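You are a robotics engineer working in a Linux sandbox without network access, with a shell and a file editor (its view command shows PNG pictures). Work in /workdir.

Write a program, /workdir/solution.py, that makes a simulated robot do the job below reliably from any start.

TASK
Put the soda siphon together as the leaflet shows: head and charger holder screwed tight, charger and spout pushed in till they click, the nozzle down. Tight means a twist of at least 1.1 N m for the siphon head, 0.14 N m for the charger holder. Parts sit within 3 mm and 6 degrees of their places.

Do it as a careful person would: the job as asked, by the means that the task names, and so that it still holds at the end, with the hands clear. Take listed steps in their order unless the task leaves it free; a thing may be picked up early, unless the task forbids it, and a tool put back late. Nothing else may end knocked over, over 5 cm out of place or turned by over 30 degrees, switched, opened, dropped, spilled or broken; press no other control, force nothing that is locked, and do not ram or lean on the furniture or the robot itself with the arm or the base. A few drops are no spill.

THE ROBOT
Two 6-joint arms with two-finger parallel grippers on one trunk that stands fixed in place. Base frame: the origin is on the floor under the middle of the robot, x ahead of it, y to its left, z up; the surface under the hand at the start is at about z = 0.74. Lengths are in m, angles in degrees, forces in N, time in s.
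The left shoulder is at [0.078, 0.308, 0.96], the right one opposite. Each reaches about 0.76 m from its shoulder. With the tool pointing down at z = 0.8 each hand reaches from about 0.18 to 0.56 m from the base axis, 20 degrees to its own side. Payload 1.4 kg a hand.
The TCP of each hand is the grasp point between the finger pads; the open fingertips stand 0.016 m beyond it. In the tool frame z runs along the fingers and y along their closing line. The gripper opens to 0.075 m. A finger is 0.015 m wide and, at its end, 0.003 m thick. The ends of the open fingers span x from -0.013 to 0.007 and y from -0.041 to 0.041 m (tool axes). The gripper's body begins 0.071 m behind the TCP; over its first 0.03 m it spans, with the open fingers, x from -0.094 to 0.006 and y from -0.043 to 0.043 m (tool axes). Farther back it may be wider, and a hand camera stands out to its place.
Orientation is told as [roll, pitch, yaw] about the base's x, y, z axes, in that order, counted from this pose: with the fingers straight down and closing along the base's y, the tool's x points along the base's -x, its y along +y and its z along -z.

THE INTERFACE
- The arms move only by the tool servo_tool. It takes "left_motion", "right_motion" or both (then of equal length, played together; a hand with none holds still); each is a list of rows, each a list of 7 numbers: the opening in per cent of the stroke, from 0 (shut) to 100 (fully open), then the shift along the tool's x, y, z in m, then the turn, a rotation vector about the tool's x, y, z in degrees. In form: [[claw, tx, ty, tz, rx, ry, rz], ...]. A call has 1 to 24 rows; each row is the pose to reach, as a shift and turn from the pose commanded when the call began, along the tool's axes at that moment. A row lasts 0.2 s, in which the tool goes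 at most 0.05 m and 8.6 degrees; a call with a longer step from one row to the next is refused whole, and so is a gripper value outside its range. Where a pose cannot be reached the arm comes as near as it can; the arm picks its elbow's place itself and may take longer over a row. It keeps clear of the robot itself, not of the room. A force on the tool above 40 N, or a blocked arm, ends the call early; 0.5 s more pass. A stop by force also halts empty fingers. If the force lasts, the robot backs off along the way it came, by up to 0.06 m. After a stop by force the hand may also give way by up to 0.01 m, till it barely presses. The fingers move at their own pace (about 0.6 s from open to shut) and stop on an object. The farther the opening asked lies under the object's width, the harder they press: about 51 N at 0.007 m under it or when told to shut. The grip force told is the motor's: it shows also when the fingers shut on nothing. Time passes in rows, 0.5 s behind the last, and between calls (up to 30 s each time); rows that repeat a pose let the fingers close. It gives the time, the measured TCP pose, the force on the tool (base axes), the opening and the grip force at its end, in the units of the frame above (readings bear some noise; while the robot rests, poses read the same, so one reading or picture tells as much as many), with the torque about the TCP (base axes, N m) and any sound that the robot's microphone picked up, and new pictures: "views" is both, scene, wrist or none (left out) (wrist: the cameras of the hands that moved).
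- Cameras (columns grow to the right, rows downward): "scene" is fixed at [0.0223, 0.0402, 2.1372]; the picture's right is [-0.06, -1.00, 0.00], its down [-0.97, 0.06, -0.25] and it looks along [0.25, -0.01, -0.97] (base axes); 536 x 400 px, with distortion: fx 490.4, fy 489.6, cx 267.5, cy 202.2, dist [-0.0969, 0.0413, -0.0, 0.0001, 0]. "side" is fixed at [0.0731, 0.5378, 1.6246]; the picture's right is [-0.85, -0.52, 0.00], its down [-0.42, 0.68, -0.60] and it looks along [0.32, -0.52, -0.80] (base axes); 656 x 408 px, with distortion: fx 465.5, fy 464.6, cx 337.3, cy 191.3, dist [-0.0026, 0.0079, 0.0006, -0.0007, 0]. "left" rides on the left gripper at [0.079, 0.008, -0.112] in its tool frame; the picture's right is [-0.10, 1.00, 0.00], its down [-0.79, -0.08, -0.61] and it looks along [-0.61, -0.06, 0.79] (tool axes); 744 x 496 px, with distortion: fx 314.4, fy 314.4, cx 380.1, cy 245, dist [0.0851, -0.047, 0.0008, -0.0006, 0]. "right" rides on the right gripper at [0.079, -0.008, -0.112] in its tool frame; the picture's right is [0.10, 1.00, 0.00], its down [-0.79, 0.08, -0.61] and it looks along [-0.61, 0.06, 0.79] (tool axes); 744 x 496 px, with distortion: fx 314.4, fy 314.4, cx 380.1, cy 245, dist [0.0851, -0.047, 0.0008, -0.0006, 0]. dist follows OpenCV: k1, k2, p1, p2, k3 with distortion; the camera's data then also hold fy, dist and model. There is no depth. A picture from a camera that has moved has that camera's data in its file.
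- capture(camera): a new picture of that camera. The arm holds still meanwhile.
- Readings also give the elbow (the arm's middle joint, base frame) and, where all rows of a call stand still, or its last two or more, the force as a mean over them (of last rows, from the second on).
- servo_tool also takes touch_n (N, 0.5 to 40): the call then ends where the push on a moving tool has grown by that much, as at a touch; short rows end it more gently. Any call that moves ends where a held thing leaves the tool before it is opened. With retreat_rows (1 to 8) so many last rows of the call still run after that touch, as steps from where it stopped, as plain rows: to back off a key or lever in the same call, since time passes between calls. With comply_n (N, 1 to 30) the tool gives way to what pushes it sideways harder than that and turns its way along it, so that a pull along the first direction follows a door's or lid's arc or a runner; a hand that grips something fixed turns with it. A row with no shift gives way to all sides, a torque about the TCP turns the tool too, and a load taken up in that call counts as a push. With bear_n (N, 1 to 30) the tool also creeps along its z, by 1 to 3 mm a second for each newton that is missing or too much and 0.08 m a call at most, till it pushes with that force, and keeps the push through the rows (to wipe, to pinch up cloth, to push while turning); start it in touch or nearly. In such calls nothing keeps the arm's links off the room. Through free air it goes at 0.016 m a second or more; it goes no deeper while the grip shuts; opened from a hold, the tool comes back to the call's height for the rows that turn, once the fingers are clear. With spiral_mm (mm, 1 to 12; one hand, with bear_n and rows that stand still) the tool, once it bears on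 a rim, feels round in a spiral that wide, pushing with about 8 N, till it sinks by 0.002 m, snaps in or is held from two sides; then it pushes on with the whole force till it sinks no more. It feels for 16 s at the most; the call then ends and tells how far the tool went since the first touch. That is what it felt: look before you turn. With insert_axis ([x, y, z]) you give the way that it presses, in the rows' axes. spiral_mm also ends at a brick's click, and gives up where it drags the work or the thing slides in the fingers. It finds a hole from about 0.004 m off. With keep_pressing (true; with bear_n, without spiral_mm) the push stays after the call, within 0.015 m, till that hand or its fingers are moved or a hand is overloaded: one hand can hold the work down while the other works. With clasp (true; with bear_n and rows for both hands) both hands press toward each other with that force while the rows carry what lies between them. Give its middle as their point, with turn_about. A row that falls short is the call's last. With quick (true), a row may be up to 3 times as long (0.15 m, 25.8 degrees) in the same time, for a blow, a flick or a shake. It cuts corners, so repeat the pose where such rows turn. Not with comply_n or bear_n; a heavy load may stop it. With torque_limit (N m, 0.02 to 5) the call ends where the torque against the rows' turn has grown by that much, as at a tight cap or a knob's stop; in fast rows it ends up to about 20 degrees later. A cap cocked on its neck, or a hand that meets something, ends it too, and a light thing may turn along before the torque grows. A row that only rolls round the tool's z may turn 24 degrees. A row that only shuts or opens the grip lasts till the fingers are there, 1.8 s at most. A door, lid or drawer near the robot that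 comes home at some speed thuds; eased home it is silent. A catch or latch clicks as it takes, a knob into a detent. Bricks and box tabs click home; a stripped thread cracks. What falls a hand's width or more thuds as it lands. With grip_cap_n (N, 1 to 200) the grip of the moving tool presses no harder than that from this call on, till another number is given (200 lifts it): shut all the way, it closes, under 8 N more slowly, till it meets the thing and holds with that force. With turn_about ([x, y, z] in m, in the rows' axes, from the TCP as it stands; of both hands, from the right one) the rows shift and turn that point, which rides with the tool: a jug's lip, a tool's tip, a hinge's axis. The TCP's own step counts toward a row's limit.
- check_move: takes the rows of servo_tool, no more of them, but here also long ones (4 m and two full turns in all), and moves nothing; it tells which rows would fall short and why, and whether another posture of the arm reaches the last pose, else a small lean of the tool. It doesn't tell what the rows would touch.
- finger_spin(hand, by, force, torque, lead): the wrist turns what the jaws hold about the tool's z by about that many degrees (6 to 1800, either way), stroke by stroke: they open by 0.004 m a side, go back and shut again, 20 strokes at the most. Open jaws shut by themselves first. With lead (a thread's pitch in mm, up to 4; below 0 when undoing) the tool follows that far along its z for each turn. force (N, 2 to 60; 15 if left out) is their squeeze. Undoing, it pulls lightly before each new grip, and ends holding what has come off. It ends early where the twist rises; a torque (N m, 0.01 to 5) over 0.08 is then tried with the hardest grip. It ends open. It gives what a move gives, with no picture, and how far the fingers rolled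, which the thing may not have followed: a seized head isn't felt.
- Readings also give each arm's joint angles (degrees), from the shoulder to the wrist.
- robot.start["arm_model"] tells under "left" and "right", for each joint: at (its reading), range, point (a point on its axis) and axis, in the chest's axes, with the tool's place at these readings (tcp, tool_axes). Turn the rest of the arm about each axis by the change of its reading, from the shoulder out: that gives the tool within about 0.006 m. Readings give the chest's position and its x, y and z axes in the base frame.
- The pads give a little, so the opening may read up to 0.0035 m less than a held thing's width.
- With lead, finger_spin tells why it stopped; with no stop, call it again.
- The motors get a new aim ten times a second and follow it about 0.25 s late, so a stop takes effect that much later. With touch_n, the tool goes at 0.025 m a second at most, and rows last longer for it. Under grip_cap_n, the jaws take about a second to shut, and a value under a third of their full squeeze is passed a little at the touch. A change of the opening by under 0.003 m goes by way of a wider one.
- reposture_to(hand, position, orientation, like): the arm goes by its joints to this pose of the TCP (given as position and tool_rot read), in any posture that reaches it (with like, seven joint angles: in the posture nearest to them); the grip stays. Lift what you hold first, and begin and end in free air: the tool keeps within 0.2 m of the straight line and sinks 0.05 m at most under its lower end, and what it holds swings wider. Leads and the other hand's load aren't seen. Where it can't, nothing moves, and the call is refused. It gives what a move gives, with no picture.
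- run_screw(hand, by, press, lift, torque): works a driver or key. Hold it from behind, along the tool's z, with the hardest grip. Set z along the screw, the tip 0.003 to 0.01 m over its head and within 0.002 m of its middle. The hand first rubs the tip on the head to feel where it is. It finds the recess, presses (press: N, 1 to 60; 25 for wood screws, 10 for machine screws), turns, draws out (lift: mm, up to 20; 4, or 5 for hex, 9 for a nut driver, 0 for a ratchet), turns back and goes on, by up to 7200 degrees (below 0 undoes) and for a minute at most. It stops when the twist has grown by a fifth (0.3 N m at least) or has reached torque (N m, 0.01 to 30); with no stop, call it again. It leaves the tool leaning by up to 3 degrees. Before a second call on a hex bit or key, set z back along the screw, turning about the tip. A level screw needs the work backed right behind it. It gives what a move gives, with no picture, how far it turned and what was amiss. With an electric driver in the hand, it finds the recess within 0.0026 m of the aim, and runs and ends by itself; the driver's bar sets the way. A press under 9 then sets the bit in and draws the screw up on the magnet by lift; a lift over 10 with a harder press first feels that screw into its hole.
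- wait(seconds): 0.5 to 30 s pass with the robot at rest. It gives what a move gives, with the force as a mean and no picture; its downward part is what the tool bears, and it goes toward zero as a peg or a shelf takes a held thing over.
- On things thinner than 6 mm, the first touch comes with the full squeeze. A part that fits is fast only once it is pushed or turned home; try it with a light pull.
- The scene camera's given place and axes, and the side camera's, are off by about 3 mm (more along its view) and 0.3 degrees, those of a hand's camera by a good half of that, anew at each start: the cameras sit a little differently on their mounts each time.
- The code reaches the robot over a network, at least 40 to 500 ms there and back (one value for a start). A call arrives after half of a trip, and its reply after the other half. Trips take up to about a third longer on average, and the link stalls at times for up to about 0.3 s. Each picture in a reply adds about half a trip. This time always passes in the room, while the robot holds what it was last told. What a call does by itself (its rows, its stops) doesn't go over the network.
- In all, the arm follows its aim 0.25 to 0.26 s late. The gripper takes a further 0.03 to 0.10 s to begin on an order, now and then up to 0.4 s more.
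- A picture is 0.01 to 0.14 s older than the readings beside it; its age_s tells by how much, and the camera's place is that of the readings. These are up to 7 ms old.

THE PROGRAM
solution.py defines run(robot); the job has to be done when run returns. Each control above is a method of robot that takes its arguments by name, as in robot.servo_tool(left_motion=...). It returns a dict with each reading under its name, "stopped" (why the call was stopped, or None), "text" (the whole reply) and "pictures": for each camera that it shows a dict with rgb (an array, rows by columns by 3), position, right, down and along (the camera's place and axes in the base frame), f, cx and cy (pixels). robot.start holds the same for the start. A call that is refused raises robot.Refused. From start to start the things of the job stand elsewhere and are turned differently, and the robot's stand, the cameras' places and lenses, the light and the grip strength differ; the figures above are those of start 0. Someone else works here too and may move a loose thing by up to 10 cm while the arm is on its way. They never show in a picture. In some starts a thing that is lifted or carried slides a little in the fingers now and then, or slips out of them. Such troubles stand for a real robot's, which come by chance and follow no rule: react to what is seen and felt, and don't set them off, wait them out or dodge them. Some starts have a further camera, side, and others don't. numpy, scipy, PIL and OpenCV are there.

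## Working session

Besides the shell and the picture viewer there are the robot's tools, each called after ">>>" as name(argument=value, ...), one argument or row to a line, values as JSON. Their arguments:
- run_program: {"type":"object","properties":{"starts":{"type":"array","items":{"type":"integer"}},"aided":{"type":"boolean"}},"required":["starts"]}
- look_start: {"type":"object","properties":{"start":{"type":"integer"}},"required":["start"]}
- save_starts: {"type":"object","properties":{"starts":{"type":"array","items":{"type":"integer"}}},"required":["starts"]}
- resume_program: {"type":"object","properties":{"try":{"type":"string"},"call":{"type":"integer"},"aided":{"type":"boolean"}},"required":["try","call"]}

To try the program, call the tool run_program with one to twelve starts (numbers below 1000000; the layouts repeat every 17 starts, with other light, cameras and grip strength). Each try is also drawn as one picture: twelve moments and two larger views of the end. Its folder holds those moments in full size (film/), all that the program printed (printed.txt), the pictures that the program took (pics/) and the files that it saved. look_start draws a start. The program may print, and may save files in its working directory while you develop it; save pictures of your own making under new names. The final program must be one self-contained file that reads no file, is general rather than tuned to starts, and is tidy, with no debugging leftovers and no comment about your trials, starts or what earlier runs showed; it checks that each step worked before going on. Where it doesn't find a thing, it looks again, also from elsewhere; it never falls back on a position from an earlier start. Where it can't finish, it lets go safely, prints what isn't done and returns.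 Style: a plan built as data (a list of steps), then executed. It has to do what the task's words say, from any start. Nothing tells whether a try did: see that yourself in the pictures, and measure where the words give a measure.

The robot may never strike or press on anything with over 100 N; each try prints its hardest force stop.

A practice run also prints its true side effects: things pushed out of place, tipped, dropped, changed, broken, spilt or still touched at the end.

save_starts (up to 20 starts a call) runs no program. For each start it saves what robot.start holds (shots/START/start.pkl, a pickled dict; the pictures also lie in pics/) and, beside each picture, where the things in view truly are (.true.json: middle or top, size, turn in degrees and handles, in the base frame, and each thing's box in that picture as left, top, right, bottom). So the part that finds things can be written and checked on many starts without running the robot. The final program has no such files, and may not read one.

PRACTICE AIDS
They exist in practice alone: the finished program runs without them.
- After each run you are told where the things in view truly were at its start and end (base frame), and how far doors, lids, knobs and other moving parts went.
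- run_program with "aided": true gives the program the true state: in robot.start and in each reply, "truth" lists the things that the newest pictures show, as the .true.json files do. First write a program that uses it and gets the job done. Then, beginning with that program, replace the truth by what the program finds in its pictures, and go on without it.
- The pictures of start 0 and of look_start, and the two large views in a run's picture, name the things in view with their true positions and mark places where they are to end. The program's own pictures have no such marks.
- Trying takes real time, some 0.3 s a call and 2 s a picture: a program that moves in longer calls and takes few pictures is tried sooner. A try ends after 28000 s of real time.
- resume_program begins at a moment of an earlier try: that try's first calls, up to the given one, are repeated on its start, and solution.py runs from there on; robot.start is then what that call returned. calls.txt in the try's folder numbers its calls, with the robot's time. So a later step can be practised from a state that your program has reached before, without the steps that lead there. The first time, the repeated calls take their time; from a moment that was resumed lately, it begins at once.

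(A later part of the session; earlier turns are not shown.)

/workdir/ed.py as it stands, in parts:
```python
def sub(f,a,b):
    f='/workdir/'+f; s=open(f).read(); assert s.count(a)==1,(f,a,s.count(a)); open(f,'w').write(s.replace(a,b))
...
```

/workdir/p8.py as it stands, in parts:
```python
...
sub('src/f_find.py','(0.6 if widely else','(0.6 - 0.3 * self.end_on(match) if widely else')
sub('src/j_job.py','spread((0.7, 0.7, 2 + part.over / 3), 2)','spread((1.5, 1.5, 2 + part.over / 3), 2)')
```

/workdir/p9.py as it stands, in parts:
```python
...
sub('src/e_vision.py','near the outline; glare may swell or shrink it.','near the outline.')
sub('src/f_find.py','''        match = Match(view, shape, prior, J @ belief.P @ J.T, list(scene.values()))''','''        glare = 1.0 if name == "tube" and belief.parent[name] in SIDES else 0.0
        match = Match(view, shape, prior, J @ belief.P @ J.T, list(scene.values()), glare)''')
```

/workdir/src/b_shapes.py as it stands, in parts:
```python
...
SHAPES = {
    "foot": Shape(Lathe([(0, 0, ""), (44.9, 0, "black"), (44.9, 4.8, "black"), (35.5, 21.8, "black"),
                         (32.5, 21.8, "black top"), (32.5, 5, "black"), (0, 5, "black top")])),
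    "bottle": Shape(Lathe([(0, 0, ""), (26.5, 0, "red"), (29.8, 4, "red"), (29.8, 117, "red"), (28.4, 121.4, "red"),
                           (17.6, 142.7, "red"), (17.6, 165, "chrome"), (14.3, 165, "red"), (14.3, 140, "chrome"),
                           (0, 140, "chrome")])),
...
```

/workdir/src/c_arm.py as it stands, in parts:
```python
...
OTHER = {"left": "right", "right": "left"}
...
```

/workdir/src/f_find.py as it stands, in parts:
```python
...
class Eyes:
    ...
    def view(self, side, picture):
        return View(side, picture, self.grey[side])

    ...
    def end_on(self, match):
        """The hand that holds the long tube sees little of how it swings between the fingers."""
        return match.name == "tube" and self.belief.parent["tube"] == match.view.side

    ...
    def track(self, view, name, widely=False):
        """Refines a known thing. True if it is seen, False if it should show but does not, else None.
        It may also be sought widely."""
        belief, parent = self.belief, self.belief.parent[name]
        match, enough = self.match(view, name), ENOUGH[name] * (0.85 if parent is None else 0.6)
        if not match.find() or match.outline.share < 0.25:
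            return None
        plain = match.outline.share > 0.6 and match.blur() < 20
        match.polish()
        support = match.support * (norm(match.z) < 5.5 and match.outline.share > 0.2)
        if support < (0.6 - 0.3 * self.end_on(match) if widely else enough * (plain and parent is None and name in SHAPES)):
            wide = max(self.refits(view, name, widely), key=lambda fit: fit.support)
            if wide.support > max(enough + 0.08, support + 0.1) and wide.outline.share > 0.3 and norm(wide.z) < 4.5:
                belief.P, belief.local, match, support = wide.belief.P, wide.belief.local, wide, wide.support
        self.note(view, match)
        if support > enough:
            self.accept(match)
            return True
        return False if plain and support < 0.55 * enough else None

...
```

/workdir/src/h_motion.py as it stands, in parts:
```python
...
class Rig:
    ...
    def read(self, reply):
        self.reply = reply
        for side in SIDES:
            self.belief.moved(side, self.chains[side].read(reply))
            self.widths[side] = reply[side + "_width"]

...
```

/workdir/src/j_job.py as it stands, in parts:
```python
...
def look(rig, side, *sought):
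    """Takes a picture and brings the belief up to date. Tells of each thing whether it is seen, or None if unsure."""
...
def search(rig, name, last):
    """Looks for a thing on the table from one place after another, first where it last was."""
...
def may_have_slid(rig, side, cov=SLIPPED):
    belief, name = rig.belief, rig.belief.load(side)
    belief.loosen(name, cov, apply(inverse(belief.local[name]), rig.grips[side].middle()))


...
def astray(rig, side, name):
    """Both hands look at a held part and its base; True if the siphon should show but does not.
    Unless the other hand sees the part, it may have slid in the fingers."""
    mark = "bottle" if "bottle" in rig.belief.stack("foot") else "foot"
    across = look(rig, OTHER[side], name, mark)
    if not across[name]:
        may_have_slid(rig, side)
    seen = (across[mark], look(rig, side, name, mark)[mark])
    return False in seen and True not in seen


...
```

View /workdir/v.png

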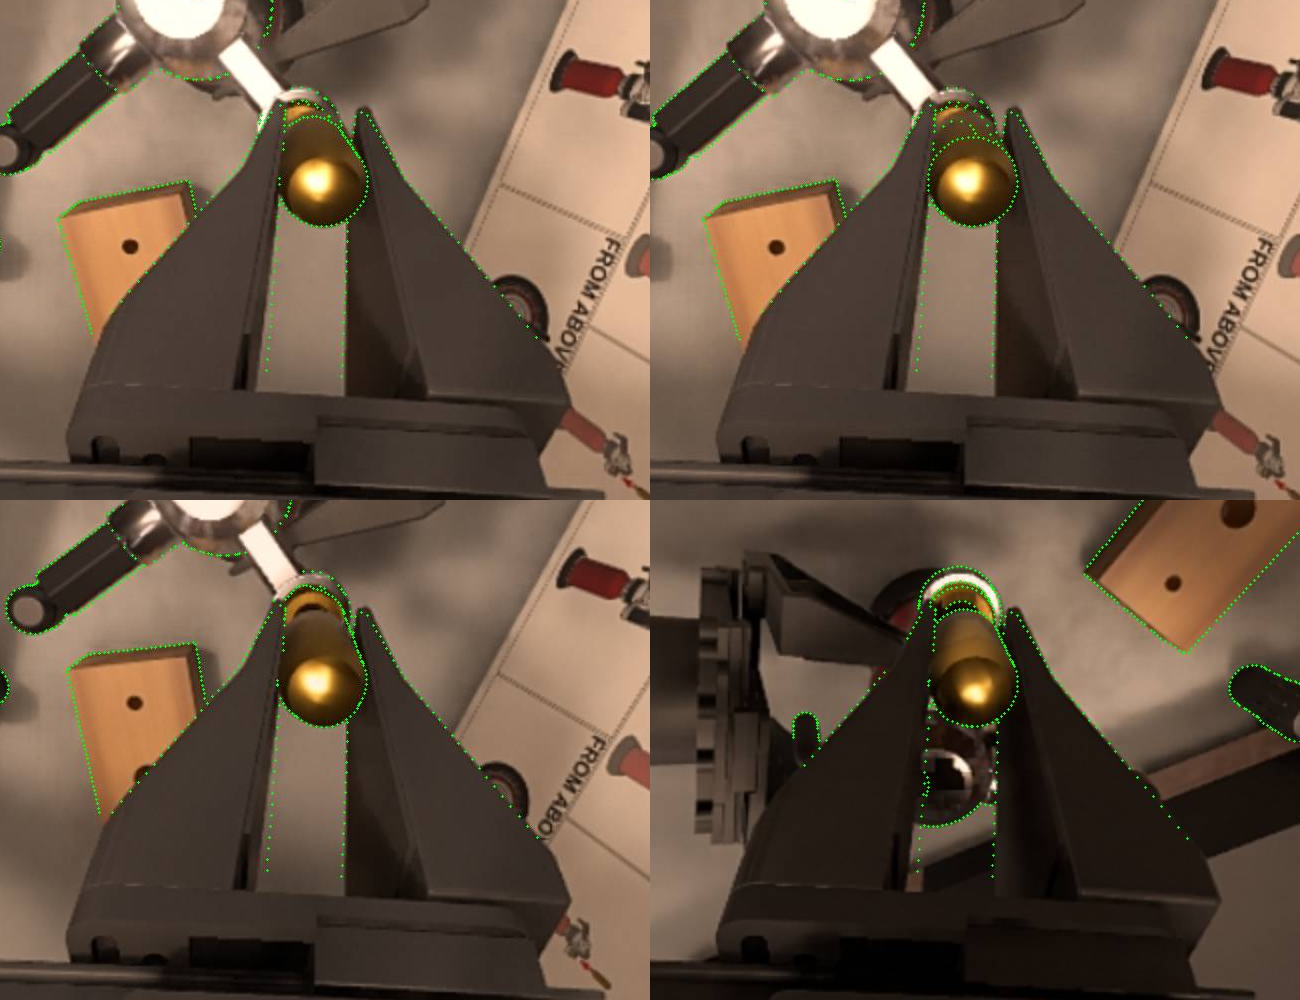

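```bash
cd /workdir; cat ed.py; cp -r src bak/src_c12; cat > e.py <<'EOF'
from ed import *
sub('j_job','''    if not across[name]:
        may_have_slid(rig, side)
    seen = (across[mark], look(rig, side, name, mark)[mark])
''','''    if not across[name]:
        may_have_slid(rig, side)
    seen = (across[mark], look(rig, side, mark, *[name] * (not across[name]))[mark])
''')
sub('f_find','''        if support < (0.6 - 0.3 * self.end_on(match) if widely else enough * (plain and parent is None and name in SHAPES)):
''','''        loose = parent == view.side or (plain and parent is None and name in SHAPES)
        if support < (0.6 - 0.3 * self.end_on(match) if widely else enough * loose):
''')
EOF
PYTHONPATH=. python3 e.py; grep -n "WIND\|^!!\|^== \|head on" runs/037_start85/log.txt | cut -c1-200 | sed -n 1,60p
```

```text
def sub(f,a,b):
    f='/workdir/'+f; s=open(f).read(); assert s.count(a)==1,(f,a,s.count(a)); open(f,'w').write(s.replace(a,b))
def between(f,a,b,new):
    f='/workdir/'+f; s=open(f).read(); i=s.index(a); j=s.index(b,i+1) if b else len(s); open(f,'w').write(s[:i]+new+s[j:])
1:== step 0 survey [] after call 0 real 0s cpu 1
15:== step 1 place_foot [] after call 20 real 188s cpu 36
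47:== step 2 fit ['bottle'] after call 38 real 219s cpu 38
110:== step 3 fit ['sleeve'] after call 74 real 275s cpu 47
162:== step 4 fit ['tube'] after call 105 real 322s cpu 50
217:== step 5 fit ['gasket'] after call 138 real 372s cpu 56
277:== step 6 fit ['head'] after call 174 real 422s cpu 59
300:!! TROUBLE after call 188: the head cannot be put down as it is held < fit insert hover
306:    head on left [-18.9  -1.3  56.9] tilt 159.2 yaw 162 true [0.349, -0.025, 0.81] z[0.774, 0.846] tilt 2 yaw 162.0
381:    head on bottle [  0.8  -0.2 163.1] tilt 1.2 yaw -60 true [0.343, -0.13, 0.941] z[0.907, 0.976] tilt 0 yaw -61.0
382:== step 7 screw ['head'] after call 232 real 593s cpu 92
411:   WIND head plan 135 went 134 twist 0.10 friction 0.09 short 0.6 (166.0, 0.906, 0)
431:   WIND head plan 180 went 179 twist 0.12 friction 0.09 short 0.1 (-12.0, 0.904, 0)
451:   WIND head plan 180 went 179 twist 0.11 friction 0.09 short -1.1 (169.0, 0.903, 1)
471:   WIND head plan 185 went 184 twist 0.10 friction 0.10 short -2.1 (-15.0, 0.901, 0)
491:   WIND head plan 180 went 179 twist 0.11 friction 0.10 short -3.8 (167.0, 0.9, 0)
511:   WIND head plan 180 went 179 twist 0.11 friction 0.10 short -4.9 (-12.0, 0.898, 0)
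547:   WIND head plan 185 went 30 twist 1.66 friction 0.10 short -6.9 (-56.0, 0.898, 0)
579:   WIND head plan -130 went -6 twist 1.55 friction 0.08 short -3.9 (-54.0, 0.897, 1)
607:   WIND head plan -135 went -6 twist 1.46 friction 0.10 short -7.2 (-43.0, 0.896, 3)
629:   WIND head plan -120 went -118 twist 0.27 friction 0.10 short -7.4 (74.0, 0.898, 1)
649:   WIND head plan -154 went -153 twist 0.15 friction 0.09 short -5.3 (-133.0, 0.9, 1)
655:!! TROUBLE after call 445: the head binds before it is down < screw
661:    head on bottle [  1.4   0.4 157. ] tilt 1.7 yaw -133 true [0.313, -0.146, 0.935] z[0.9, 0.97] tilt 0 yaw -133.0
676:   WIND head plan 230 went 229 twist 0.13 friction 0.09 short -4.8 (-2.0, 0.898, 1)
701:   WIND head plan 190 went 44 twist 1.33 friction 0.09 short -6.9 (-52.0, 0.898, 0)
713:    head on bottle [  2.3  -1.3 152.4] tilt 1.1 yaw -51 true [0.34, -0.129, 0.933] z[0.898, 0.967] tilt 0 yaw -52.0
714:== step 8 swivel [] after call 481 real 1550s cpu 184
733:   WIND head plan -14 went -13 twist 0.07 friction 0.08 short -9.1 (-38.0, 0.897, 1)
744:    head on bottle [  1.5  -0.7 153.2] tilt 0.9 yaw -36 true [0.342, -0.129, 0.932] z[0.898, 0.967] tilt 0 yaw -37.0
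745:== step 9 fit ['spout'] after call 499 real 1579s cpu 191
808:    head on bottle [  1.1  -0.1 153.5] tilt 0.8 yaw -36 true [0.337, -0.125, 0.933] z[0.898, 0.969] tilt 1 yaw -37.0
810:== step 10 fit ['charger'] after call 535 real 1641s cpu 196
868:    head on bottle [  0.8   0.2 153.8] tilt 0.8 yaw -37 true [0.337, -0.126, 0.933] z[0.898, 0.968] tilt 1 yaw -37.0
871:== step 11 fit ['holder'] after call 568 real 1710s cpu 200
926:    head on bottle [  0.6   0.5 153.8] tilt 0.8 yaw -37 true [0.337, -0.126, 0.933] z[0.898, 0.968] tilt 1 yaw -37.0
930:== step 12 screw ['holder'] after call 598 real 1773s cpu 204
945:   WIND holder plan 190 went 189 twist 0.04 friction 0.09 short 0.3 (101.0, 0.945, 0)
968:   WIND holder plan 195 went 194 twist 0.03 friction 0.08 short -0.9 (-93.0, 0.944, 0)
990:   WIND holder plan 195 went 195 twist 0.00 friction 0.09 short -2.0 (72.0, 0.943, 0)
1013:   WIND holder plan 195 went 195 twist 0.01 friction 0.09 short -3.2 (-123.0, 0.942, 0)
1034:   WIND holder plan 205 went 205 twist 0.05 friction 0.09 short -4.3 (32.0, 0.941, 0)
1056:   WIND holder plan 185 went 100 twist 0.29 friction 0.08 short -5.5 (-68.0, 0.94, 0)
1068:    head on bottle [  0.7   0.5 153.7] tilt 0.8 yaw -37 true [0.336, -0.126, 0.932] z[0.898, 0.967] tilt 0 yaw -38.0
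1072:== step 13 stand_clear [] after call 700 real 2067s cpu 212
1085:    head on bottle [  0.7   0.5 153.7] tilt 0.8 yaw -37 true [0.336, -0.126, 0.932] z[0.898, 0.967] tilt 0 yaw -38.0
1089:== end after call 706 real 2073sTraceback (most recent call last):
  File "/workdir/e.py", line 2, in <module>
    sub('j_job','''    if not across[name]:
    ~~~^^^^^^^^^^^^^^^^^^^^^^^^^^^^^^^^^^^^
            may_have_slid(rig, side)
            ^^^^^^^^^^^^^^^^^^^^^^^^
    ...<3 lines>...
        seen = (across[mark], look(rig, side, mark, *[name] * (not across[name]))[mark])
        ^^^^^^^^^^^^^^^^^^^^^^^^^^^^^^^^^^^^^^^^^^^^^^^^^^^^^^^^^^^^^^^^^^^^^^^^^^^^^^^^
    ''')
    ^^^^
  File "/workdir/ed.py", line 2, in sub
    f='/workdir/'+f; s=open(f).read(); assert s.count(a)==1,(f,a,s.count(a)); open(f,'w').write(s.replace(a,b))
                       ~~~~^^^
FileNotFoundError: [Errno 2] No such file or directory: '/workdir/j_job'
```

```bash
cd /workdir; cat > e.py <<'EOF'
from ed import *
sub('src/j_job.py','''    across = look(rig, OTHER[side], name, mark)
    if not across[name]:
        may_have_slid(rig, side)
    seen = (across[mark], look(rig, side, name, mark)[mark])
''','''    across = look(rig, OTHER[side], name, mark)
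    unsure = [] if across[name] else [name]
    if unsure:
        may_have_slid(rig, side)
    seen = (across[mark], look(rig, side, mark, *unsure)[mark])
''')
sub('src/f_find.py','''        if support < (0.6 - 0.3 * self.end_on(match) if widely else enough * (plain and parent is None and name in SHAPES)):
''','''        loose = parent == view.side or (plain and parent is None and name in SHAPES)
        if support < (0.6 - 0.3 * self.end_on(match) if widely else enough * loose):
''')
EOF
PYTHONPATH=. python3 e.py; sed -n 512,560p runs/037_start85/log.txt | grep -v "go miss" | sed 's/  */ /g' | cut -c1-200
```

```text
 #329 743s servo r n3 p[ 328.5 -119.8 960.1] F[-0.5 -0.3 -0.5] T[-0.01, 0.01, 0.02] w34.3/51 
 #330 744s servo r n2 p[ 328.6 -119.8 960.1] F[1.1 0.5 0.2] T[-0.01, 0.04, 0.0] w56.7/0 
 #331 746s servo r n6 p[ 329. -117. 1000.2] F[ 0.4 -1.3 -2.9] T[0.04, -0.04, 0.04] w56.7/0 
 #332 LOOK r head=True righ+0.57/1 foot+0.75/0 bloc+0.74/0 hold+0.80/0 head+0.36/1 spou+0.42/0
 #333 753s servo r n17 p[ 378.7 -120. 1099.2] F[ 1.1 0. -2. ] T[0.05, 0.13, 0.01] w56.7/0 
 #334 758s servo r n24 p[ 329.6 -123.5 1014.7] F[ 0.6 -0.5 1.7] T[-0.04, -0.12, -0.06] w56.7/0 
 #335 LOOK r head=True righ+0.54/1 bott+0.47/0 foot+0.75/0 head+0.56/2
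 #336 762s servo r n6 p[ 328.5 -122.4 972.2] F[ 1. -0.4 1.9] T[0.01, 0.06, 0.05] w56.7/0 
 #337 LOOK r head=True righ+0.42/1 bott+0.49/0 foot+0.71/0 head+0.47/1
 #338 766s servo r n4 p[ 328.5 -120.3 959.8] F[ 0.5 -1.4 2.6] T[-0.01, 0.08, 0.03] w56.7/0 
 trim True in 0 miss [0.3 0.5 0.3] 0.3deg
 #339 768s servo r n2 p[ 328.5 -120.3 959.5] F[1.1 0.2 3.6] T[0.08, 0.1, 0.01] w34.6/51 
 #340 772s servo r n17 p[ 326.3 -119.5 959.6] F[0.1 1. 0.7] T[0.03, 0.0, -0.19] w34.6/50 {'torque_limit': 0.33999999999999997} stopped in row 10 (right hand): the torque grew by the amount asked; the 
 #341 774s servo r n3 p[ 326.6 -120.4 959.4] F[-2.2 -1.9 -1.8] T[0.1, -0.03, 0.24] w34.6/50 
 #342 775s servo r n3 p[ 326.3 -120. 959.4] F[-1.6 -2. -0.9] T[0.0, 0.14, 0.65] w34.2/50 
 #343 776s servo r n4 p[ 325.3 -119.8 959.6] F[-4.6 -3.7 -3. ] T[-0.01, -0.02, 0.89] w34.2/49 
 #344 778s servo r n4 p[ 325.1 -120.1 959.6] F[-5.2 -2.6 -2.9] T[-0.04, -0.04, 1.1] w34.2/49 
 #345 779s servo r n4 p[ 324.8 -119.7 959.5] F[-5. -2.7 -3.1] T[0.06, -0.09, 1.28] w34.1/50 
 #346 781s servo r n3 p[ 324.5 -119.4 959.4] F[-5.3 -3. -2.8] T[0.03, -0.03, 1.38] w34.2/50 
 #347 782s servo r n3 p[ 325.2 -118.7 959.5] F[-5.1 -2.9 -2.9] T[0.06, -0.09, 1.27] w34.7/51 
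 #348 783s servo r n3 p[ 326.3 -118.2 959.6] F[-5.2 -2.7 -2.9] T[0.11, -0.1, 1.14] w35.1/51 
 #349 785s servo r n3 p[ 327.2 -117.5 959.6] F[-5.6 -2.6 -3.2] T[0.14, -0.11, 1.04] w35.3/51 
 #350 786s servo r n3 p[ 328.2 -117.5 959.6] F[-3.8 -2.1 -1.9] T[0.08, -0.16, 0.9] w34.9/51 
 #351 787s servo r n3 p[ 327.2 -118.6 959.7] F[-4.1 -2.3 -3.4] T[0.06, -0.01, 0.53] w34.2/49 
 #352 789s servo r n3 p[ 327.4 -118.5 959.7] F[-2. -1.1 -1.5] T[0.05, -0.05, 0.59] w33.9/48 
 #353 790s servo r n3 p[ 327.5 -118.6 959.6] F[-1.4 -1.1 -0.5] T[0.07, -0.04, 0.94] w34.0/48 
 #354 791s servo r n4 p[ 327.5 -118.9 959.7] F[-1.8 -1. -1.2] T[0.05, -0.09, 1.34] w34.4/49 
 #355 793s servo r n4 p[ 325.8 -119. 959.8] F[-1.4 0.5 -1.3] T[-0.08, -0.06, 1.2] w34.8/51 
 #356 794s servo r n3 p[ 327.1 -119. 959.8] F[-0.2 0.8 1. ] T[0.08, -0.11, 1.07] w34.9/51 
 #357 796s servo r n3 p[ 327.1 -119. 959.7] F[1.3 1.2 1.2] T[0.01, -0.06, 1.36] w34.8/51 
 #358 797s servo r n4 p[ 326.6 -119.3 959.6] F[1.6 1.6 1. ] T[0.03, -0.08, 1.42] w34.9/51 
 #359 798s servo r n3 p[ 326.8 -119.3 959.5] F[3.2 3. 4. ] T[-0.1, -0.15, 1.76] w34.9/51 
 WIND head plan 185 went 30 twist 1.66 friction 0.10 short -6.9 (-56.0, 0.898, 0)
 #360 800s servo r n5 p[ 326.2 -119.2 959.7] F[-0.2 0.2 0.5] T[0.05, -0.04, -0.05] w34.9/51 
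 #361 801s servo r n2 p[ 326.2 -119.2 959.7] F[-0.2 0.2 0.1] T[0.03, 0.02, -0.05] w56.0/0 
 #362 803s servo r n6 p[ 324.9 -118.4 997.9] F[ 0.1 -0.1 -2.5] T[0.04, -0.06, -0.05] w56.0/0 
 #363 LOOK r head=True righ+0.38/1 bott+0.27/2 foot+0.87/2 bloc+0.74/1 char+0.68/1 head+0.32/2 spou+0.46/0
 #364 LOOK l left+0.45/1 bott?0.19/3 foot+0.57/2 bloc+0.70/2 char+0.67/2 spou+0.37/1
 #365 809s servo r n6 p[ 319.3 -123.1 1018.1] F[5. 2.3 2.6] T[-0.06, 0.01, -0.08] w56.0/0 
 #366 LOOK r head=True righ+0.50/1 bott+0.34/1 foot+0.85/1 bloc+0.67/2 hold+0.80/0 char+0.62/1 head+0.41/3
 #367 813s servo r n6 p[ 320.9 -119.3 977.3] F[-0.6 -0.2 1.8] T[0.04, 0.08, 0.06] w56.0/0 
 #368 LOOK r head=True righ+0.48/1 bott+0.28/1 foot+0.85/2 bloc+0.72/2 hold+0.91/1 char+0.65/1 head+0.37/1 spou+0.46/1
 #369 818s servo r n4 p[ 322. -118.3 962.4] F[-0.6 1.1 2.2] T[0.05, 0.06, -0.07] w56.0/0 
```

```bash
cd /workdir; python3 -c "
import cv2,numpy as np,glob
fs=sorted(glob.glob('runs/037_start85/v3[3-9]*.jpg'));print(fs)"; grep -n "def off_seat" -A22 src/*.py
```

```text
['runs/037_start85/v332.jpg', 'runs/037_start85/v335.jpg', 'runs/037_start85/v337.jpg', 'runs/037_start85/v363.jpg', 'runs/037_start85/v364.jpg', 'runs/037_start85/v366.jpg', 'runs/037_start85/v368.jpg', 'runs/037_start85/v390.jpg', 'runs/037_start85/v392.jpg', 'runs/037_start85/v394.jpg']
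src/i_plan.py:134:def off_seat(belief, name):
src/i_plan.py-135-    """How far a part is short of its seat and beside it, in mm, and by how many degrees it leans there."""
src/i_plan.py-136-    part = PARTS[name]
src/i_plan.py-137-    T, mouth = inverse(part.seat) @ belief.relative(name, part.base)[0], -np.array(part.way) * part.entry * MM
src/i_plan.py-138-    off = (apply(T, mouth) - mouth) / MM
src/i_plan.py-139-    return -off @ part.way, norm(cross(off, np.array(part.way))), degrees_between(T[:3, 2], Z)
src/i_plan.py-140-
src/i_plan.py-141-
src/i_plan.py-142-def seated(belief, name):
src/i_plan.py-143-    if name not in belief.local or belief.parent[name] != PARTS[name].base:
src/i_plan.py-144-        return False
src/i_plan.py-145-    short, beside, lean = off_seat(belief, name)
src/i_plan.py-146-    return abs(short) < 3 and beside < 3 and lean < 5
src/i_plan.py-147-
src/i_plan.py-148-
src/i_plan.py-149-def rate(room, tools, **near):
src/i_plan.py-150-    """A cost for each row of tool poses; infinite where one is out of reach or too near to something.
src/i_plan.py-151-    Things named may come as near as given, in mm. After failures they may come nearer by the leeway,
src/i_plan.py-152-    and chance has a say, so that another way gets tried."""
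src/i_plan.py-153-    q, free = room.belief.posture(room.side, tools)
src/i_plan.py-154-    free = free.min(-1)
src/i_plan.py-155-    cost, chosen = np.full(free.shape, np.inf), free > 2
src/i_plan.py-156-    if chosen.any():
```

```bash
cd /workdir; python3 -c "
import cv2,numpy as np
ims=[cv2.resize(cv2.imread(f'runs/037_start85/v{n}.jpg'),None,fx=.5,fy=.5,interpolation=cv2.INTER_AREA) for n in (363,364,366,368)]
cv2.imwrite('v.png',np.vstack([np.hstack(ims[:2]),np.hstack(ims[2:])]))"
```

```text
(no output)
```

View /workdir/v.png

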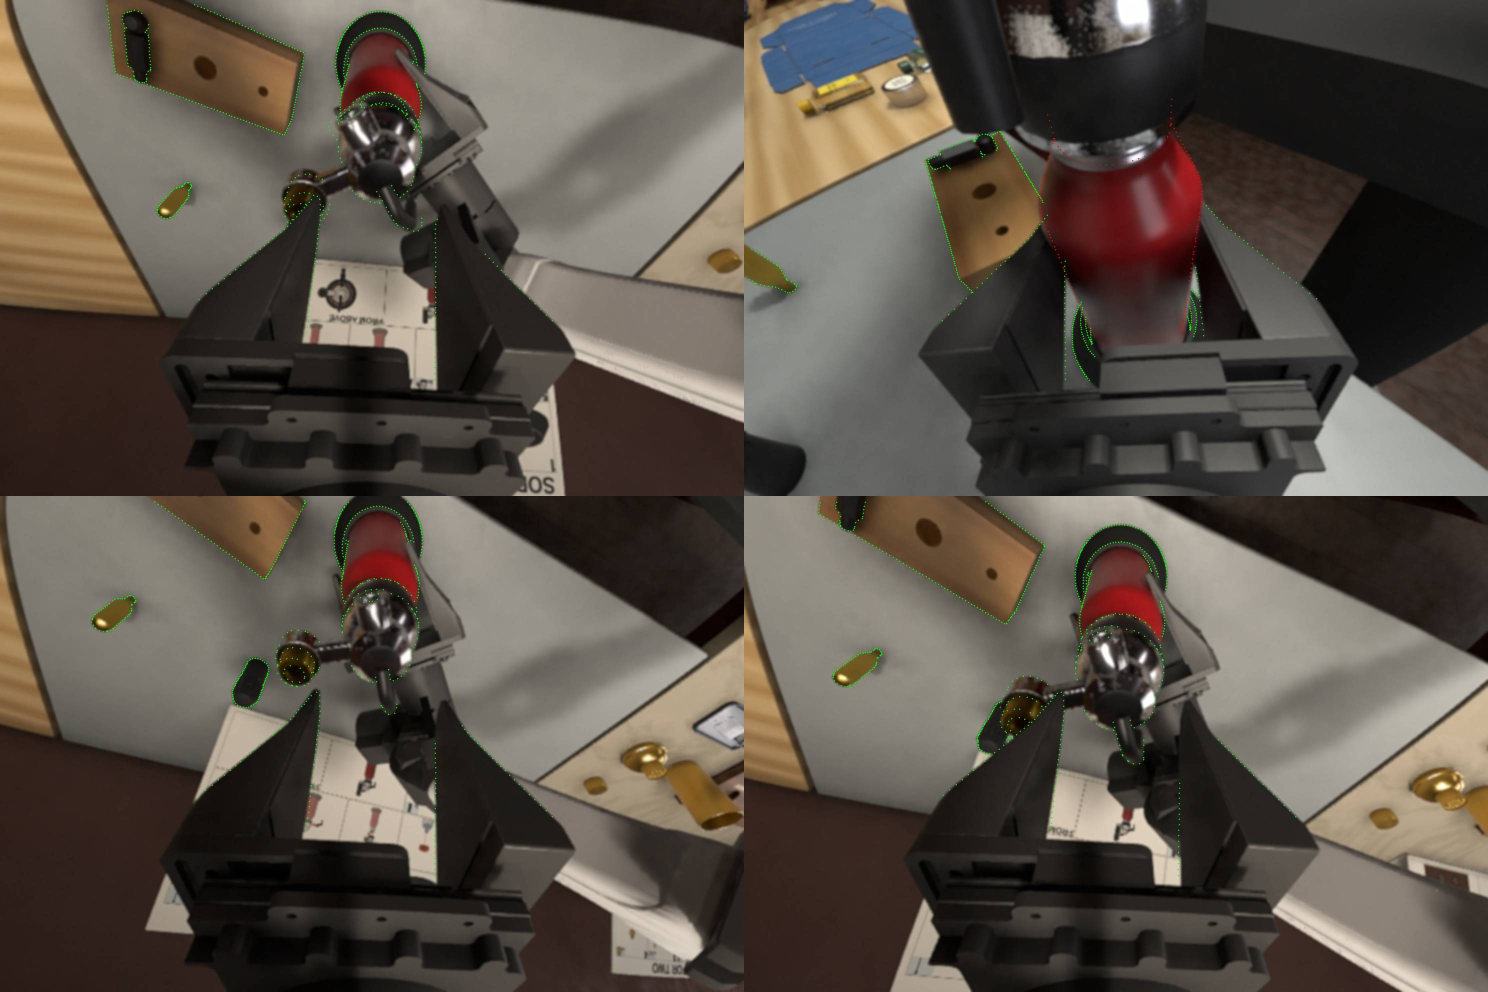

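```bash
cd /workdir; grep -l "binds before" runs/*/log.txt; python3 - <<'EOF'
import glob,re
for f in sorted(glob.glob('runs/03[3-7]*/log.txt')):
    t=open(f).read()
    out=f[5:-8]
    for name in ('head','holder'):
        m=re.search(r"== step \d+ screw \['%s'\](.*?)\n== "%name,t,re.S)
        if not m: continue
        w=re.findall(r"WIND %s plan (-?\d+) went (-?\d+) twist ([\d.]+) friction \S+ short (\S+)"%name,m.group(1))
        on=re.findall(r"%s on \w+ \[\s*(\S+)\s+(\S+)\s+(\S+?)\s*\].*z\[([\d.]+)"%name,m.group(1))
        out+=f"  {name} n{len(w)} sum {sum(int(x[1]) for x in w):5d} last {w[-1][2]} z {on[-1][2] if on else ''} true {on[-1][3] if on else ''}"
    print(out)
EOF
```

```text
runs/032_start66/log.txt
runs/035_start47/log.txt
runs/037_start85/log.txt
033_start47  head n7 sum  1075 last 1.40 z 153.6 true 0.897  holder n5 sum  1081 last 0.53 z 41.6 true 0.941
033_start49
033_start51
033_start53  head n6 sum  1068 last 1.43 z 153.6 true 0.898
033_start54  head n6 sum  1066 last 1.52 z 153.8 true 0.898
033_start56
033_start59  head n7 sum  1069 last 1.33 z 153.5 true 0.898  holder n8 sum  1082 last 0.74 z 41.8 true 0.94
033_start60  head n7 sum  1069 last 1.44 z 154.7 true 0.898  holder n7 sum  1084 last 0.76 z 41.4 true 0.941
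033_start63  head n7 sum  1063 last 1.33 z 153.9 true 0.898  holder n8 sum  1082 last 0.79 z 41.6 true 0.94
033_start64  head n7 sum  1063 last 1.68 z 154.6 true 0.898
033_start66  head n6 sum  1071 last 1.60 z 153.6 true 0.898  holder n6 sum  1082 last 0.49 z 41.8 true 0.94
033_start67  head n7 sum  1070 last 1.56 z 153.7 true 0.897
034_start66
035_start47  head n18 sum  1051 last 1.70 z 153.7 true 0.898
035_start60  head n7 sum  1061 last 1.51 z 153.6 true 0.897
036_start68  head n7 sum  1064 last 1.43 z 154.2 true 0.898  holder n6 sum  1083 last 0.57 z 41.6 true 0.94
036_start69  head n7 sum  1061 last 1.51 z 153.9 true 0.898  holder n5 sum  1081 last 0.81 z 41.7 true 0.941
036_start70
036_start71  head n6 sum  1064 last 1.45 z 155.3 true 0.898
036_start72  head n7 sum  1065 last 1.38 z 152.2 true 0.898
036_start73  head n7 sum  1065 last 1.57 z 154.2 true 0.898
036_start74  head n6 sum  1068 last 1.55 z 156.3 true 0.898  holder n8 sum  1084 last 0.54 z 41.8 true 0.94
036_start79  head n7 sum  1061 last 1.32 z 153.1 true 0.898  holder n5 sum  1080 last 0.75 z 41.7 true 0.94
037_start80
037_start81  head n7 sum  1068 last 1.34 z 153.4 true 0.898  holder n5 sum  1082 last 0.57 z 41.7 true 0.94
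037_start82  head n7 sum  1064 last 1.51 z 153.3 true 0.898  holder n8 sum  1084 last 0.52 z 41.7 true 0.94
037_start83  head n6 sum  1064 last 1.43 z 153.6 true 0.898  holder n6 sum  1081 last 0.76 z 41.7 true 0.94
037_start84  head n7 sum  1072 last 1.38 z 153.7 true 0.898  holder n5 sum  1081 last 0.67 z 41.7 true 0.94
037_start85  head n13 sum  1054 last 1.33 z 152.4 true 0.898  holder n6 sum  1078 last 0.29 z 41.8 true 0.94
037_start86  head n7 sum  1069 last 1.52 z 153.6 true 0.898  holder n5 sum  1087 last 0.44 z 42. true 0.94
037_start87  head n7 sum  1079 last 1.45 z 153.7 true 0.898  holder n6 sum  1081 last 0.74 z 41.6 true 0.94
037_start88  head n7 sum  1064 last 1.50 z 153.9 true 0.898  holder n5 sum  1081 last 0.93 z 41.9 true 0.94
037_start89  head n7 sum  1070 last 1.34 z 153.7 true 0.898  holder n8 sum  1080 last 0.45 z 41.4 true 0.94
037_start90  head n6 sum  1062 last 1.52 z 153.7 true 0.898  holder n8 sum  1083 last 0.61 z 41.7 true 0.94
037_start96  head n7 sum  1063 last 1.49 z 154.1 true 0.898  holder n5 sum  1082 last 0.59 z 41.8 true 0.94
```

```bash
cd /workdir; sed -n 1,60p src/h_motion.py; grep -n "def tie" -A16 src/d_belief.py
```

```text
# ---------------------------------------------------------------- moving

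STROKE = 0.075
STIFFNESS = np.array([80, 80, 80, 10, 10, 10])
FRICTION = np.radians([0.32, 1.1, 0.66, 0.76, 0.58, 0.6])


class Trouble(Exception):
    """A step did not go as planned."""


class Drive:
    """The command of an arm's joints. They stick: a moving joint trails its command by middle +- band."""

    def __init__(self, q):
        self.command, self.known = q, True
        self.trail = np.c_[np.zeros(6), FRICTION]
        self.P = np.tile(np.diag(np.radians([0.25, 0.1]) ** 2), (6, 1, 1))
        self.heading = np.zeros(6)

    def edge(self, heading):
        return self.trail[:, 0] + heading * self.trail[:, 1]

    def lead(self, q, change):
        """How far the command must run ahead for the joints to go on from q by this change."""
        heading, lag = np.sign(change), self.command - q
        edge = self.edge(heading)
        taken_up = (heading == self.heading) & ((lag - edge) * heading > -0.5 * self.trail[:, 1])
        known = np.where(taken_up | ((lag - edge) * heading > 0), lag, edge - heading * np.radians(0.1))
        lead = edge + (known - edge) * np.exp(-np.abs(change) / np.radians(2))
        return np.where(np.abs(change) > np.radians(0.02), lead, lag)

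    def learn(self, before, goal, q):
        """Takes in where the joints came to rest after a move in free air."""
        moved, lag = np.minimum((q - before) * np.sign(goal - before), np.abs(goal - before)) > np.radians(0.15), self.command - q
        self.heading = np.where(moved, np.sign(q - before), self.heading)
        if not self.known:
            self.command, self.known = q + np.where(moved, self.edge(self.heading), np.clip(lag, self.edge(-1), self.edge(1))), True
            self.P[:, 0, 0] += np.radians(0.25) ** 2
            return
        self.P += np.diag(np.radians([0.045, 0.008]) ** 2) * min(1 + effort(before, q), 30)
        H = np.c_[np.ones(6), self.heading] * moved[:, None]
        PH = rotate(self.P, H)
        gain = PH / (dot(H, PH) + np.radians(0.17) ** 2)[:, None]
        self.trail += gain * np.clip(lag - self.edge(self.heading), -0.025, 0.025)[:, None]
        self.trail[:, 1] = np.clip(self.trail[:, 1], 0.65 * FRICTION, 1.35 * FRICTION)
        self.P -= gain[:, :, None] * PH[:, None, :]

    def lose(self, q):
        """The robot has changed the command by itself."""
        self.command, self.known, self.heading = q + self.trail[:, 0], False, np.zeros(6)


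class Rig:
    """The robot with what is known of it, and its moves in true poses."""

    def __init__(self, robot):
        self.robot = robot
179:    def tie(self, name, frame, point, at, rows, mm, axis=None, degrees=1.0):
180-        """A point of the thing lies at the given place of the frame along the frame's axes named by rows;
181-        axis = (direction in the thing, direction in the frame) makes these two agree as well."""
182-        T, J = self.relative(name, frame)
183-        J = carry(rotate(axes(T), point)) @ J
184-        information, error = np.zeros((6, 6)), np.r_[np.asarray(at) - apply(T, point), 0, 0, 0]
185-        information[rows, rows] = (np.asarray(mm) * MM) ** -2
186-        if axis is not None:
187-            now, wanted = rotate(axes(T), axis[0]), unit(axis[1])
188-            error[3:] = unit(cross(now, wanted)) * np.radians(degrees_between(now, wanted))
189-            information[3:, 3:] = (np.eye(3) - np.outer(wanted, wanted)) / np.radians(degrees) ** 2
190-        self.update(J, information, information @ error)
```

```bash
cd /workdir; sed -n 149,398p src/i_plan.py
```

```text
def rate(room, tools, **near):
    """A cost for each row of tool poses; infinite where one is out of reach or too near to something.
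    Things named may come as near as given, in mm. After failures they may come nearer by the leeway,
    and chance has a say, so that another way gets tried."""
    q, free = room.belief.posture(room.side, tools)
    free = free.min(-1)
    cost, chosen = np.full(free.shape, np.inf), free > 2
    if chosen.any():
        gaps = room.gaps(q[chosen].reshape(-1, 6)).reshape(chosen.sum(), tools.shape[-3], -1).min(1)
        least, easy = room.needs(4, **near), room.needs(22, **{name: gap + 0.1 for name, gap in near.items()})
        leeway = room.belief.leeway * np.isin(room.names, list(SHAPES))
        cost[chosen] = np.where((gaps >= least - leeway).all(1), 5 * ramp(free[chosen], 14, 2) ** 2
                                + 6 * (ramp(gaps, easy, least) ** 2).sum(1), np.inf)
    return cost + CHANCE.random(cost.shape) * room.belief.leeway / MM


def room_for(rig, side, steadied=False, **options):
    """The room as it will be with the other arm out of the way, unless that arm holds something or is to."""
    belief, other = rig.belief.copy(), OTHER[side]
    if other not in rig.grips:
        belief.moved(other, rig.steady if steadied else belief.posture(other, PARKED[other])[0])
    return Room(belief, rig.widths, side, **options)


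def rate_grasps(rig, side, grip, tools, lift=0.0, without=(), **near):
    """Costs of coming to these tool poses with open fingers, and of lifting from there."""
    stations = [tools, rig.belief.eased(side, withdrawn(tools, STAND_OFF))] + [shifted(tools, lift * Z)] * (lift > 0)
    return rate(room_for(rig, side, width=grip.opening(), without=without), np.stack(stations, -3), **near)


def rate_picks(rig, side, name, grip):
    """For each grasp of a grip, the cost of taking a part with it and the best turn of it about the part."""
    belief, part = rig.belief, PARTS[name]
    T = belief.pose(name)
    turns = spins(np.degrees(np.arctan2(T[2, 1], T[2, 0]))) @ SPINS if part.round else SPINS[:1]
    tools = T @ turns @ grip.grasps()[:, None]
    near = {other: -2.5 for other in belief.stack(name)} | {"table": 0.3, name: 0.5} | part.near
    cost = rate_grasps(rig, side, grip, tools, LIFT, **near) + leaning(tools) + grip.cost
    cost += (abs(T[2, 2]) < 0.7) * 40 * np.abs(tools[..., 2, 1])
    return cost.min(1), turns[cost.argmin(1)]


def rate_placings(rig, side, name, grip, grasps, goals, entry=0):
    """Costs by grasp and by pose that the part may be put in: on its base if it enters there, else on the table."""
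    part, tools = PARTS[name], goals @ grasps[:, None]
    if entry and not grip.fits:
        return np.full(tools.shape[:2], np.inf)
    out = (-rotate(axes(goals), part.way) if entry else Z) * (entry * MM + HOVER)
    near = {other: -2.5 for other in rig.belief.stack(part.base)} if entry else part.near
    stations = [tools, shifted(tools, out / 2), shifted(tools, out), rig.belief.eased(side, withdrawn(tools, 0.04))]
    room = room_for(rig, side, bool(entry and part.hold), width=(grip.width + 12) * MM, without=[name])
    return rate(room, np.stack(stations, 2), table=0.3, **near) + leaning(tools)


@dataclasses.dataclass
class Choice:
    cost: float
    side: str = None
    grip: Grip = None
    grasp: np.ndarray = None
    spin: np.ndarray = None


def choose(rig, name, goals, entry=0, sides=SIDES):
    """The best hand and grasp to take a part and put it in one of the goal poses."""
    best = Choice(np.inf)
    for grip, side in itertools.product(PARTS[name].grips, sides):
        if grip.cost < best.cost:
            (cost, turns), grasps = rate_picks(rig, side, name, grip), grip.grasps()
            for i in np.flatnonzero(cost < best.cost):
                total = cost[i] + rate_placings(rig, side, name, grip, grasps[i, None], goals, entry).min()
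                best = Choice(total, side, grip, grasps[i], turns[i]) if total < best.cost else best
    return best


def choose_hold(rig, grip, without=()):
    """The cost of the best hold on the bottle from the left, and that grasp."""
    grasps = (spins(np.arange(0, 360, 3)) @ grip.grasps()[:, None]).reshape(-1, 4, 4)
    tools = rig.belief.pose("bottle") @ grasps
    cost = rate_grasps(rig, HELPER, grip, tools, without=without, bottle=2, head=3, table=6) + 20 * ramp(tools[:, 1, 2], -0.4, 0)
    return cost.min(), grasps[cost.argmin()]


def choose_stroke(rig, name, grip, wanted):
    """The grasp from which a part can be turned farthest toward so many degrees clockwise, and how far that is.
    The head leaves room for the fingers on two sides only."""
    turns = -np.sign(wanted) * np.arange(0, 360, 5)
    grasps = spins(turns) @ grip.grasps()[:, None]
    cost = rate_grasps(rig, WORKER, grip, rig.belief.pose(name) @ grasps, without=[name], tube=-9, gasket=-9)
    ahead = sliding_window_view(np.tile(cost, 2), len(turns), 1)[:, :len(turns)]
    reach = np.minimum(5 * (np.cumsum(ahead, -1) < np.inf).sum(-1) - 5, abs(wanted))
    askew = 0 if PARTS[name].round else np.abs((turns + 90) % 180 - 90)
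    merit = np.where(askew <= 20, reach - 0.7 * askew - 2 * cost, -np.inf)
    best = np.unravel_index(merit.argmax(), merit.shape)
    if not np.isfinite(merit[best]) or reach[best] <= 0:
        raise Trouble(f"the hand has no room to turn the {name}")
    return grasps[best], np.sign(wanted) * reach[best]


# ---------------------------------------------------------------- places on the table

def crowding(belief, name, poses, others):
    """For each pose, the gap that a thing would have to some others and to the table's edges."""
    centres, radii = apply(poses, SHAPES[name].filling[:, :3]), SHAPES[name].filling[:, 3]
    gaps = [SHAPES[other].gap(belief.pose(other), centres, radii, 0.15) for other in others]
    return np.min(gaps + [inside_table(belief, centres) - radii], (0, -1))


def off_work(name, poses, spots):
    """The gap between a thing and the siphon on its spot, or the hand that holds it while that thing still waits."""
    offsets = (apply(poses, SHAPES[name].filling[:, :3]) - spots[..., None, :]) * [1, 1, 0]
    if name not in PARTS or PARTS[name].hold:
        arm = turn(Z, 60) @ X
        offsets = offsets - np.clip(offsets @ arm, 0, 0.25)[..., None] * arm
    return (norm(offsets) - SHAPES[name].filling[:, 3]).min(-1) - 0.045


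def choose_spot(belief):
    """Where to build the siphon, in reach of both hands, and the parts that are in the way there."""
    x, y = (a.ravel() for a in np.meshgrid(np.arange(0.245, 0.375, 0.005), np.arange(-0.13, 0.075, 0.005)))
    spots = np.vstack([origin(belief.pose("foot")), np.c_[x, y, 0 * x + TABLE]])
    cost = norm((spots[:, :2] - (0.305, -0.055)) / (0.05, 0.06)) ** 2 + 2 * (np.arange(len(spots)) > 0)
    cost += 10 * ramp(norm(spots[:, :2] - (0.06, 0.30)), 0.42, 0.38) + 20 * ramp(spots[:, 0], 0.245, 0.205)
    cost += 8 * ramp(norm(spots[:, :2] - (0.06, -0.30)), 0.40, 0.48) + 50 * ramp(inside_table(belief, spots), 0.07, 0.045)
    cost += 20 * ramp(belief.pose("leaflet")[0, 3] - spots[:, 0], 0.16, 0.12)
    turns = pose(spots)[:, None] @ SPINS[::2] @ PARTS["bottle"].seat @ PARTS["head"].seat @ THREADS["head"].grip.grasps()[0]
    cost += 8 * ramp((belief.posture(WORKER, turns)[1] > 2).sum(1), 8, 5)
    gaps = {name: off_work(name, belief.pose(name), spots) for name in belief.things() if name not in ("foot", "leaflet")}
    gaps["block"] = gaps["block"] + 0.005
    for name, gap in gaps.items():
        cost += 2.5 * ramp(gap, 0.05, 0.015) ** 2 + (gap < 0.015) * {"block": 50, "spout": 50, "charger": 8}.get(name, 1.5)
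    best = cost.argmin()
    return spots[best], [name for name in PARTS if name in gaps and name != "spout" and gaps[name][best] < 0.015]


def ranked(name, sides, costs):
    """The possible grasps of a part, the best first; costs(side, grip) rates those of a grip."""
    choices = [Choice(cost, side, grip, grasp) for side in sides for grip in PARTS[name].grips
               for cost, grasp in zip(costs(side, grip), grip.grasps()) if cost < np.inf]
    return sorted(choices, key=lambda choice: choice.cost)


def rate_at(rig, side, name, grip, tools):
    """Costs of taking a part that would rest somewhere else, with tool poses from above."""
    cost, steep = np.full(tools.shape[:-2], np.inf), tools[..., 2, 2] < -0.25
    if steep.any():
        near = {"table": 0.3} | PARTS[name].near
        cost[steep] = rate_grasps(rig, side, grip, tools[steep], LIFT, [name], **near) + leaning(tools[steep])
    return cost


def rate_places(rig, name, places, cost, choices):
    """Adds to the cost of each row of poses of a part that of the best of the grasps there."""
    added = np.full(len(places), np.inf)
    for choice in choices:
        chosen = (cost < np.inf) & (added > choice.cost + 3)
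        if chosen.any():
            own = rate_at(rig, choice.side, name, choice.grip, places[chosen] @ choice.grasp).min(1)
            added[chosen] = np.minimum(added[chosen], choice.cost + own)
    return cost + added


def table_places(rig, name, rest):
    """Free places for a part to rest in some way, each a row of poses that look alike, and a cost for each."""
    belief = rig.belief
    centred = shifted(rest.pose(), -apply(rest.pose(), SHAPES[name].centre) * [1, 1, 0])
    x, y = (a.ravel() for a in np.meshgrid(np.arange(0.22, 0.50, 0.025), np.arange(-0.36, 0.37, 0.03)))
    places = pose(np.c_[x, y, 0 * x + TABLE])[:, None] @ SPINS[::2] @ centred
    places = places if PARTS[name].round and abs(centred[2, 2]) > 0.99 else places.reshape(-1, 1, 4, 4)
    gaps = np.minimum(crowding(belief, name, places, set(belief.things()) - {name}), off_work(name, places, rig.spot) - 0.015)
    crowded, far = 8 * ramp(gaps.min(1), 0.06, 0.012) ** 2, norm(origin(places[:, 0]) - origin(belief.pose(name)))
    order = np.argsort(crowded + far + np.arange(len(places)) % 7 / 3)
    chosen = order[crowded[order] < 8][:480 // places.shape[1]]
    return places[chosen], crowded[chosen] + 3 * far[chosen] + rest.cost


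def resting_places(rig, name):
    """Groups of places for a part with their costs. The spout also stands in the block's middle hole;
    a held part may at worst be left to tip over from how it is held."""
    belief, filling = rig.belief, SHAPES[name].filling
    rests = [rest for rest in RESTS[name] if rest.mm < 1]
    if belief.parent[name] in SIDES:
        R = axes(belief.pose(name))
        rests.append(Rest((filling[:, 3] - filling[:, :3] @ R[2]).max() / MM + 2, np.degrees(rot_log(R)), cost=60))
    groups = [table_places(rig, name, rest) for rest in rests]
    if name == "spout":
        groups.append((belief.pose("block") @ SPINS[:, None] @ seat(35.7, 0, 47.5), np.zeros(len(SPINS))))
    return groups


def free_place(rig, name, onward=()):
    """Poses that a part can be put down in, and from which, with the fewest changes of grasp, one of the onward hands
    can bring it to its seat."""
    belief, part, hand = rig.belief, PARTS[name], rig.belief.root(name)
    groups = resting_places(rig, name)
    taking = [Choice(0, hand, rig.grips[hand], inverse(belief.local[name]))] if hand in SIDES else ranked(
        name, [side for side in SIDES if side not in rig.grips], lambda side, grip: rate_picks(rig, side, name, grip)[0])
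    reached = [rate_places(rig, name, places, cost, taking) for places, cost in groups]
    wanted = ranked(name, onward, lambda side, grip: grip.cost + rate_placings(
        rig, side, name, grip, grip.grasps(), belief.pose(part.base) @ part.seats(), part.entry).min(1))
    for _ in range(3 * bool(wanted and taking)):
        costs = [rate_places(rig, name, places, cost, wanted) for (places, _), cost in zip(groups, reached)]
        if any(np.isfinite(cost).any() for cost in costs):
            reached = costs
            break
        costs = [rate_places(rig, name, places, cost, wanted) for places, cost in groups]
        stops = np.concatenate([places[i] for (places, _), cost in zip(groups, costs)
                                for i in np.argsort(cost)[:12] if cost[i] < 60] or [np.zeros((0, 4, 4))])
        wanted = ranked(name, SIDES, lambda side, grip: grip.cost + rate_at(
            rig, side, name, grip, stops @ grip.grasps()[:, None]).min(1, initial=np.inf))
    (places, _), cost = min(zip(groups, reached), key=lambda pair: pair[1].min(initial=np.inf))
    if not np.isfinite(cost).any():
        raise Trouble(f"no hand can put the {name} in another place")
    return places[cost.argmin()]


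# ---------------------------------------------------------------- places to look from

GAZE = pose(origin(MOUNT) * [1, 0, 1], turn(Y, -21))


def viewpoint(rig, side, points, doubt=None, subject=(), later=(), distances=(0.2, 0.26, 0.32), tilts=(15, 35, 55, 72)):
    """The posture from which a hand's camera shows some points of a subject unhidden and takes most of the doubt
    away, or None. It stays well clear of the other arm, also in the postures that this will take later."""
    belief, other = rig.belief, OTHER[side]
    turns = tool_turns(tilts, np.arange(0, 360, 20), (0, 60, -60, 120, -120))
    gazes = np.concatenate([backed(pose(points.mean(0), turns), distance) for distance in distances])
    tools, room, cost = gazes @ inverse(GAZE), Room(belief, rig.widths, side), np.zeros(len(gazes))
    for posture in (belief.q[other], *later):
        ahead, free = belief.copy(), np.isfinite(cost)
        ahead.moved(other, posture)
        cost[free] = np.maximum(cost[free], rate(Room(ahead, rig.widths, side), tools[free, None], arm=38))
    free = np.isfinite(cost)
    if not free.any():
        return None
    q, eyes, along = belief.posture(side, tools[free])[0], origin(gazes[free]), gazes[free][:, :3, 2]
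    balls = [np.column_stack(robot_balls(belief, other, belief.q[other], rig.widths[other]))]
    balls += [np.c_[apply(belief.pose(n), SHAPES[n].filling[:, :3]), SHAPES[n].filling[:, 3]]
              for n in belief.things() if n not in subject]
    balls = np.vstack(balls)
    offsets, spans = balls[:, :3] - points[:, None], (eyes[:, None] - points)[:, :, None]
    nearest = np.clip(dot(offsets, spans) / dot(spans, spans), 0, 1)[..., None] * spans
    cost = cost[free] + 12 * ramp((norm(offsets - nearest) - balls[:, 3]).min(-1), 0.02, 0).mean(1)
    if doubt is not None:
        grain = (norm(eyes - points.mean(0)) * 0.004)[:, None, None]
        told = (np.eye(3) - 0.95 * along[:, :, None] * along[:, None]) / grain ** 2
        left = np.linalg.inv(np.linalg.inv(doubt + (0.1 * MM) ** 2 * np.eye(3)) + told)
        cost += 8 * np.sqrt(np.linalg.eigvalsh(left)[:, -1]) / MM
    best = q[np.argsort(cost + effort(belief.q[side], q) / 80)[:9:3]]
    return next((goal for goal in best if route(room, belief.q[side], goal) is not None), None)
```

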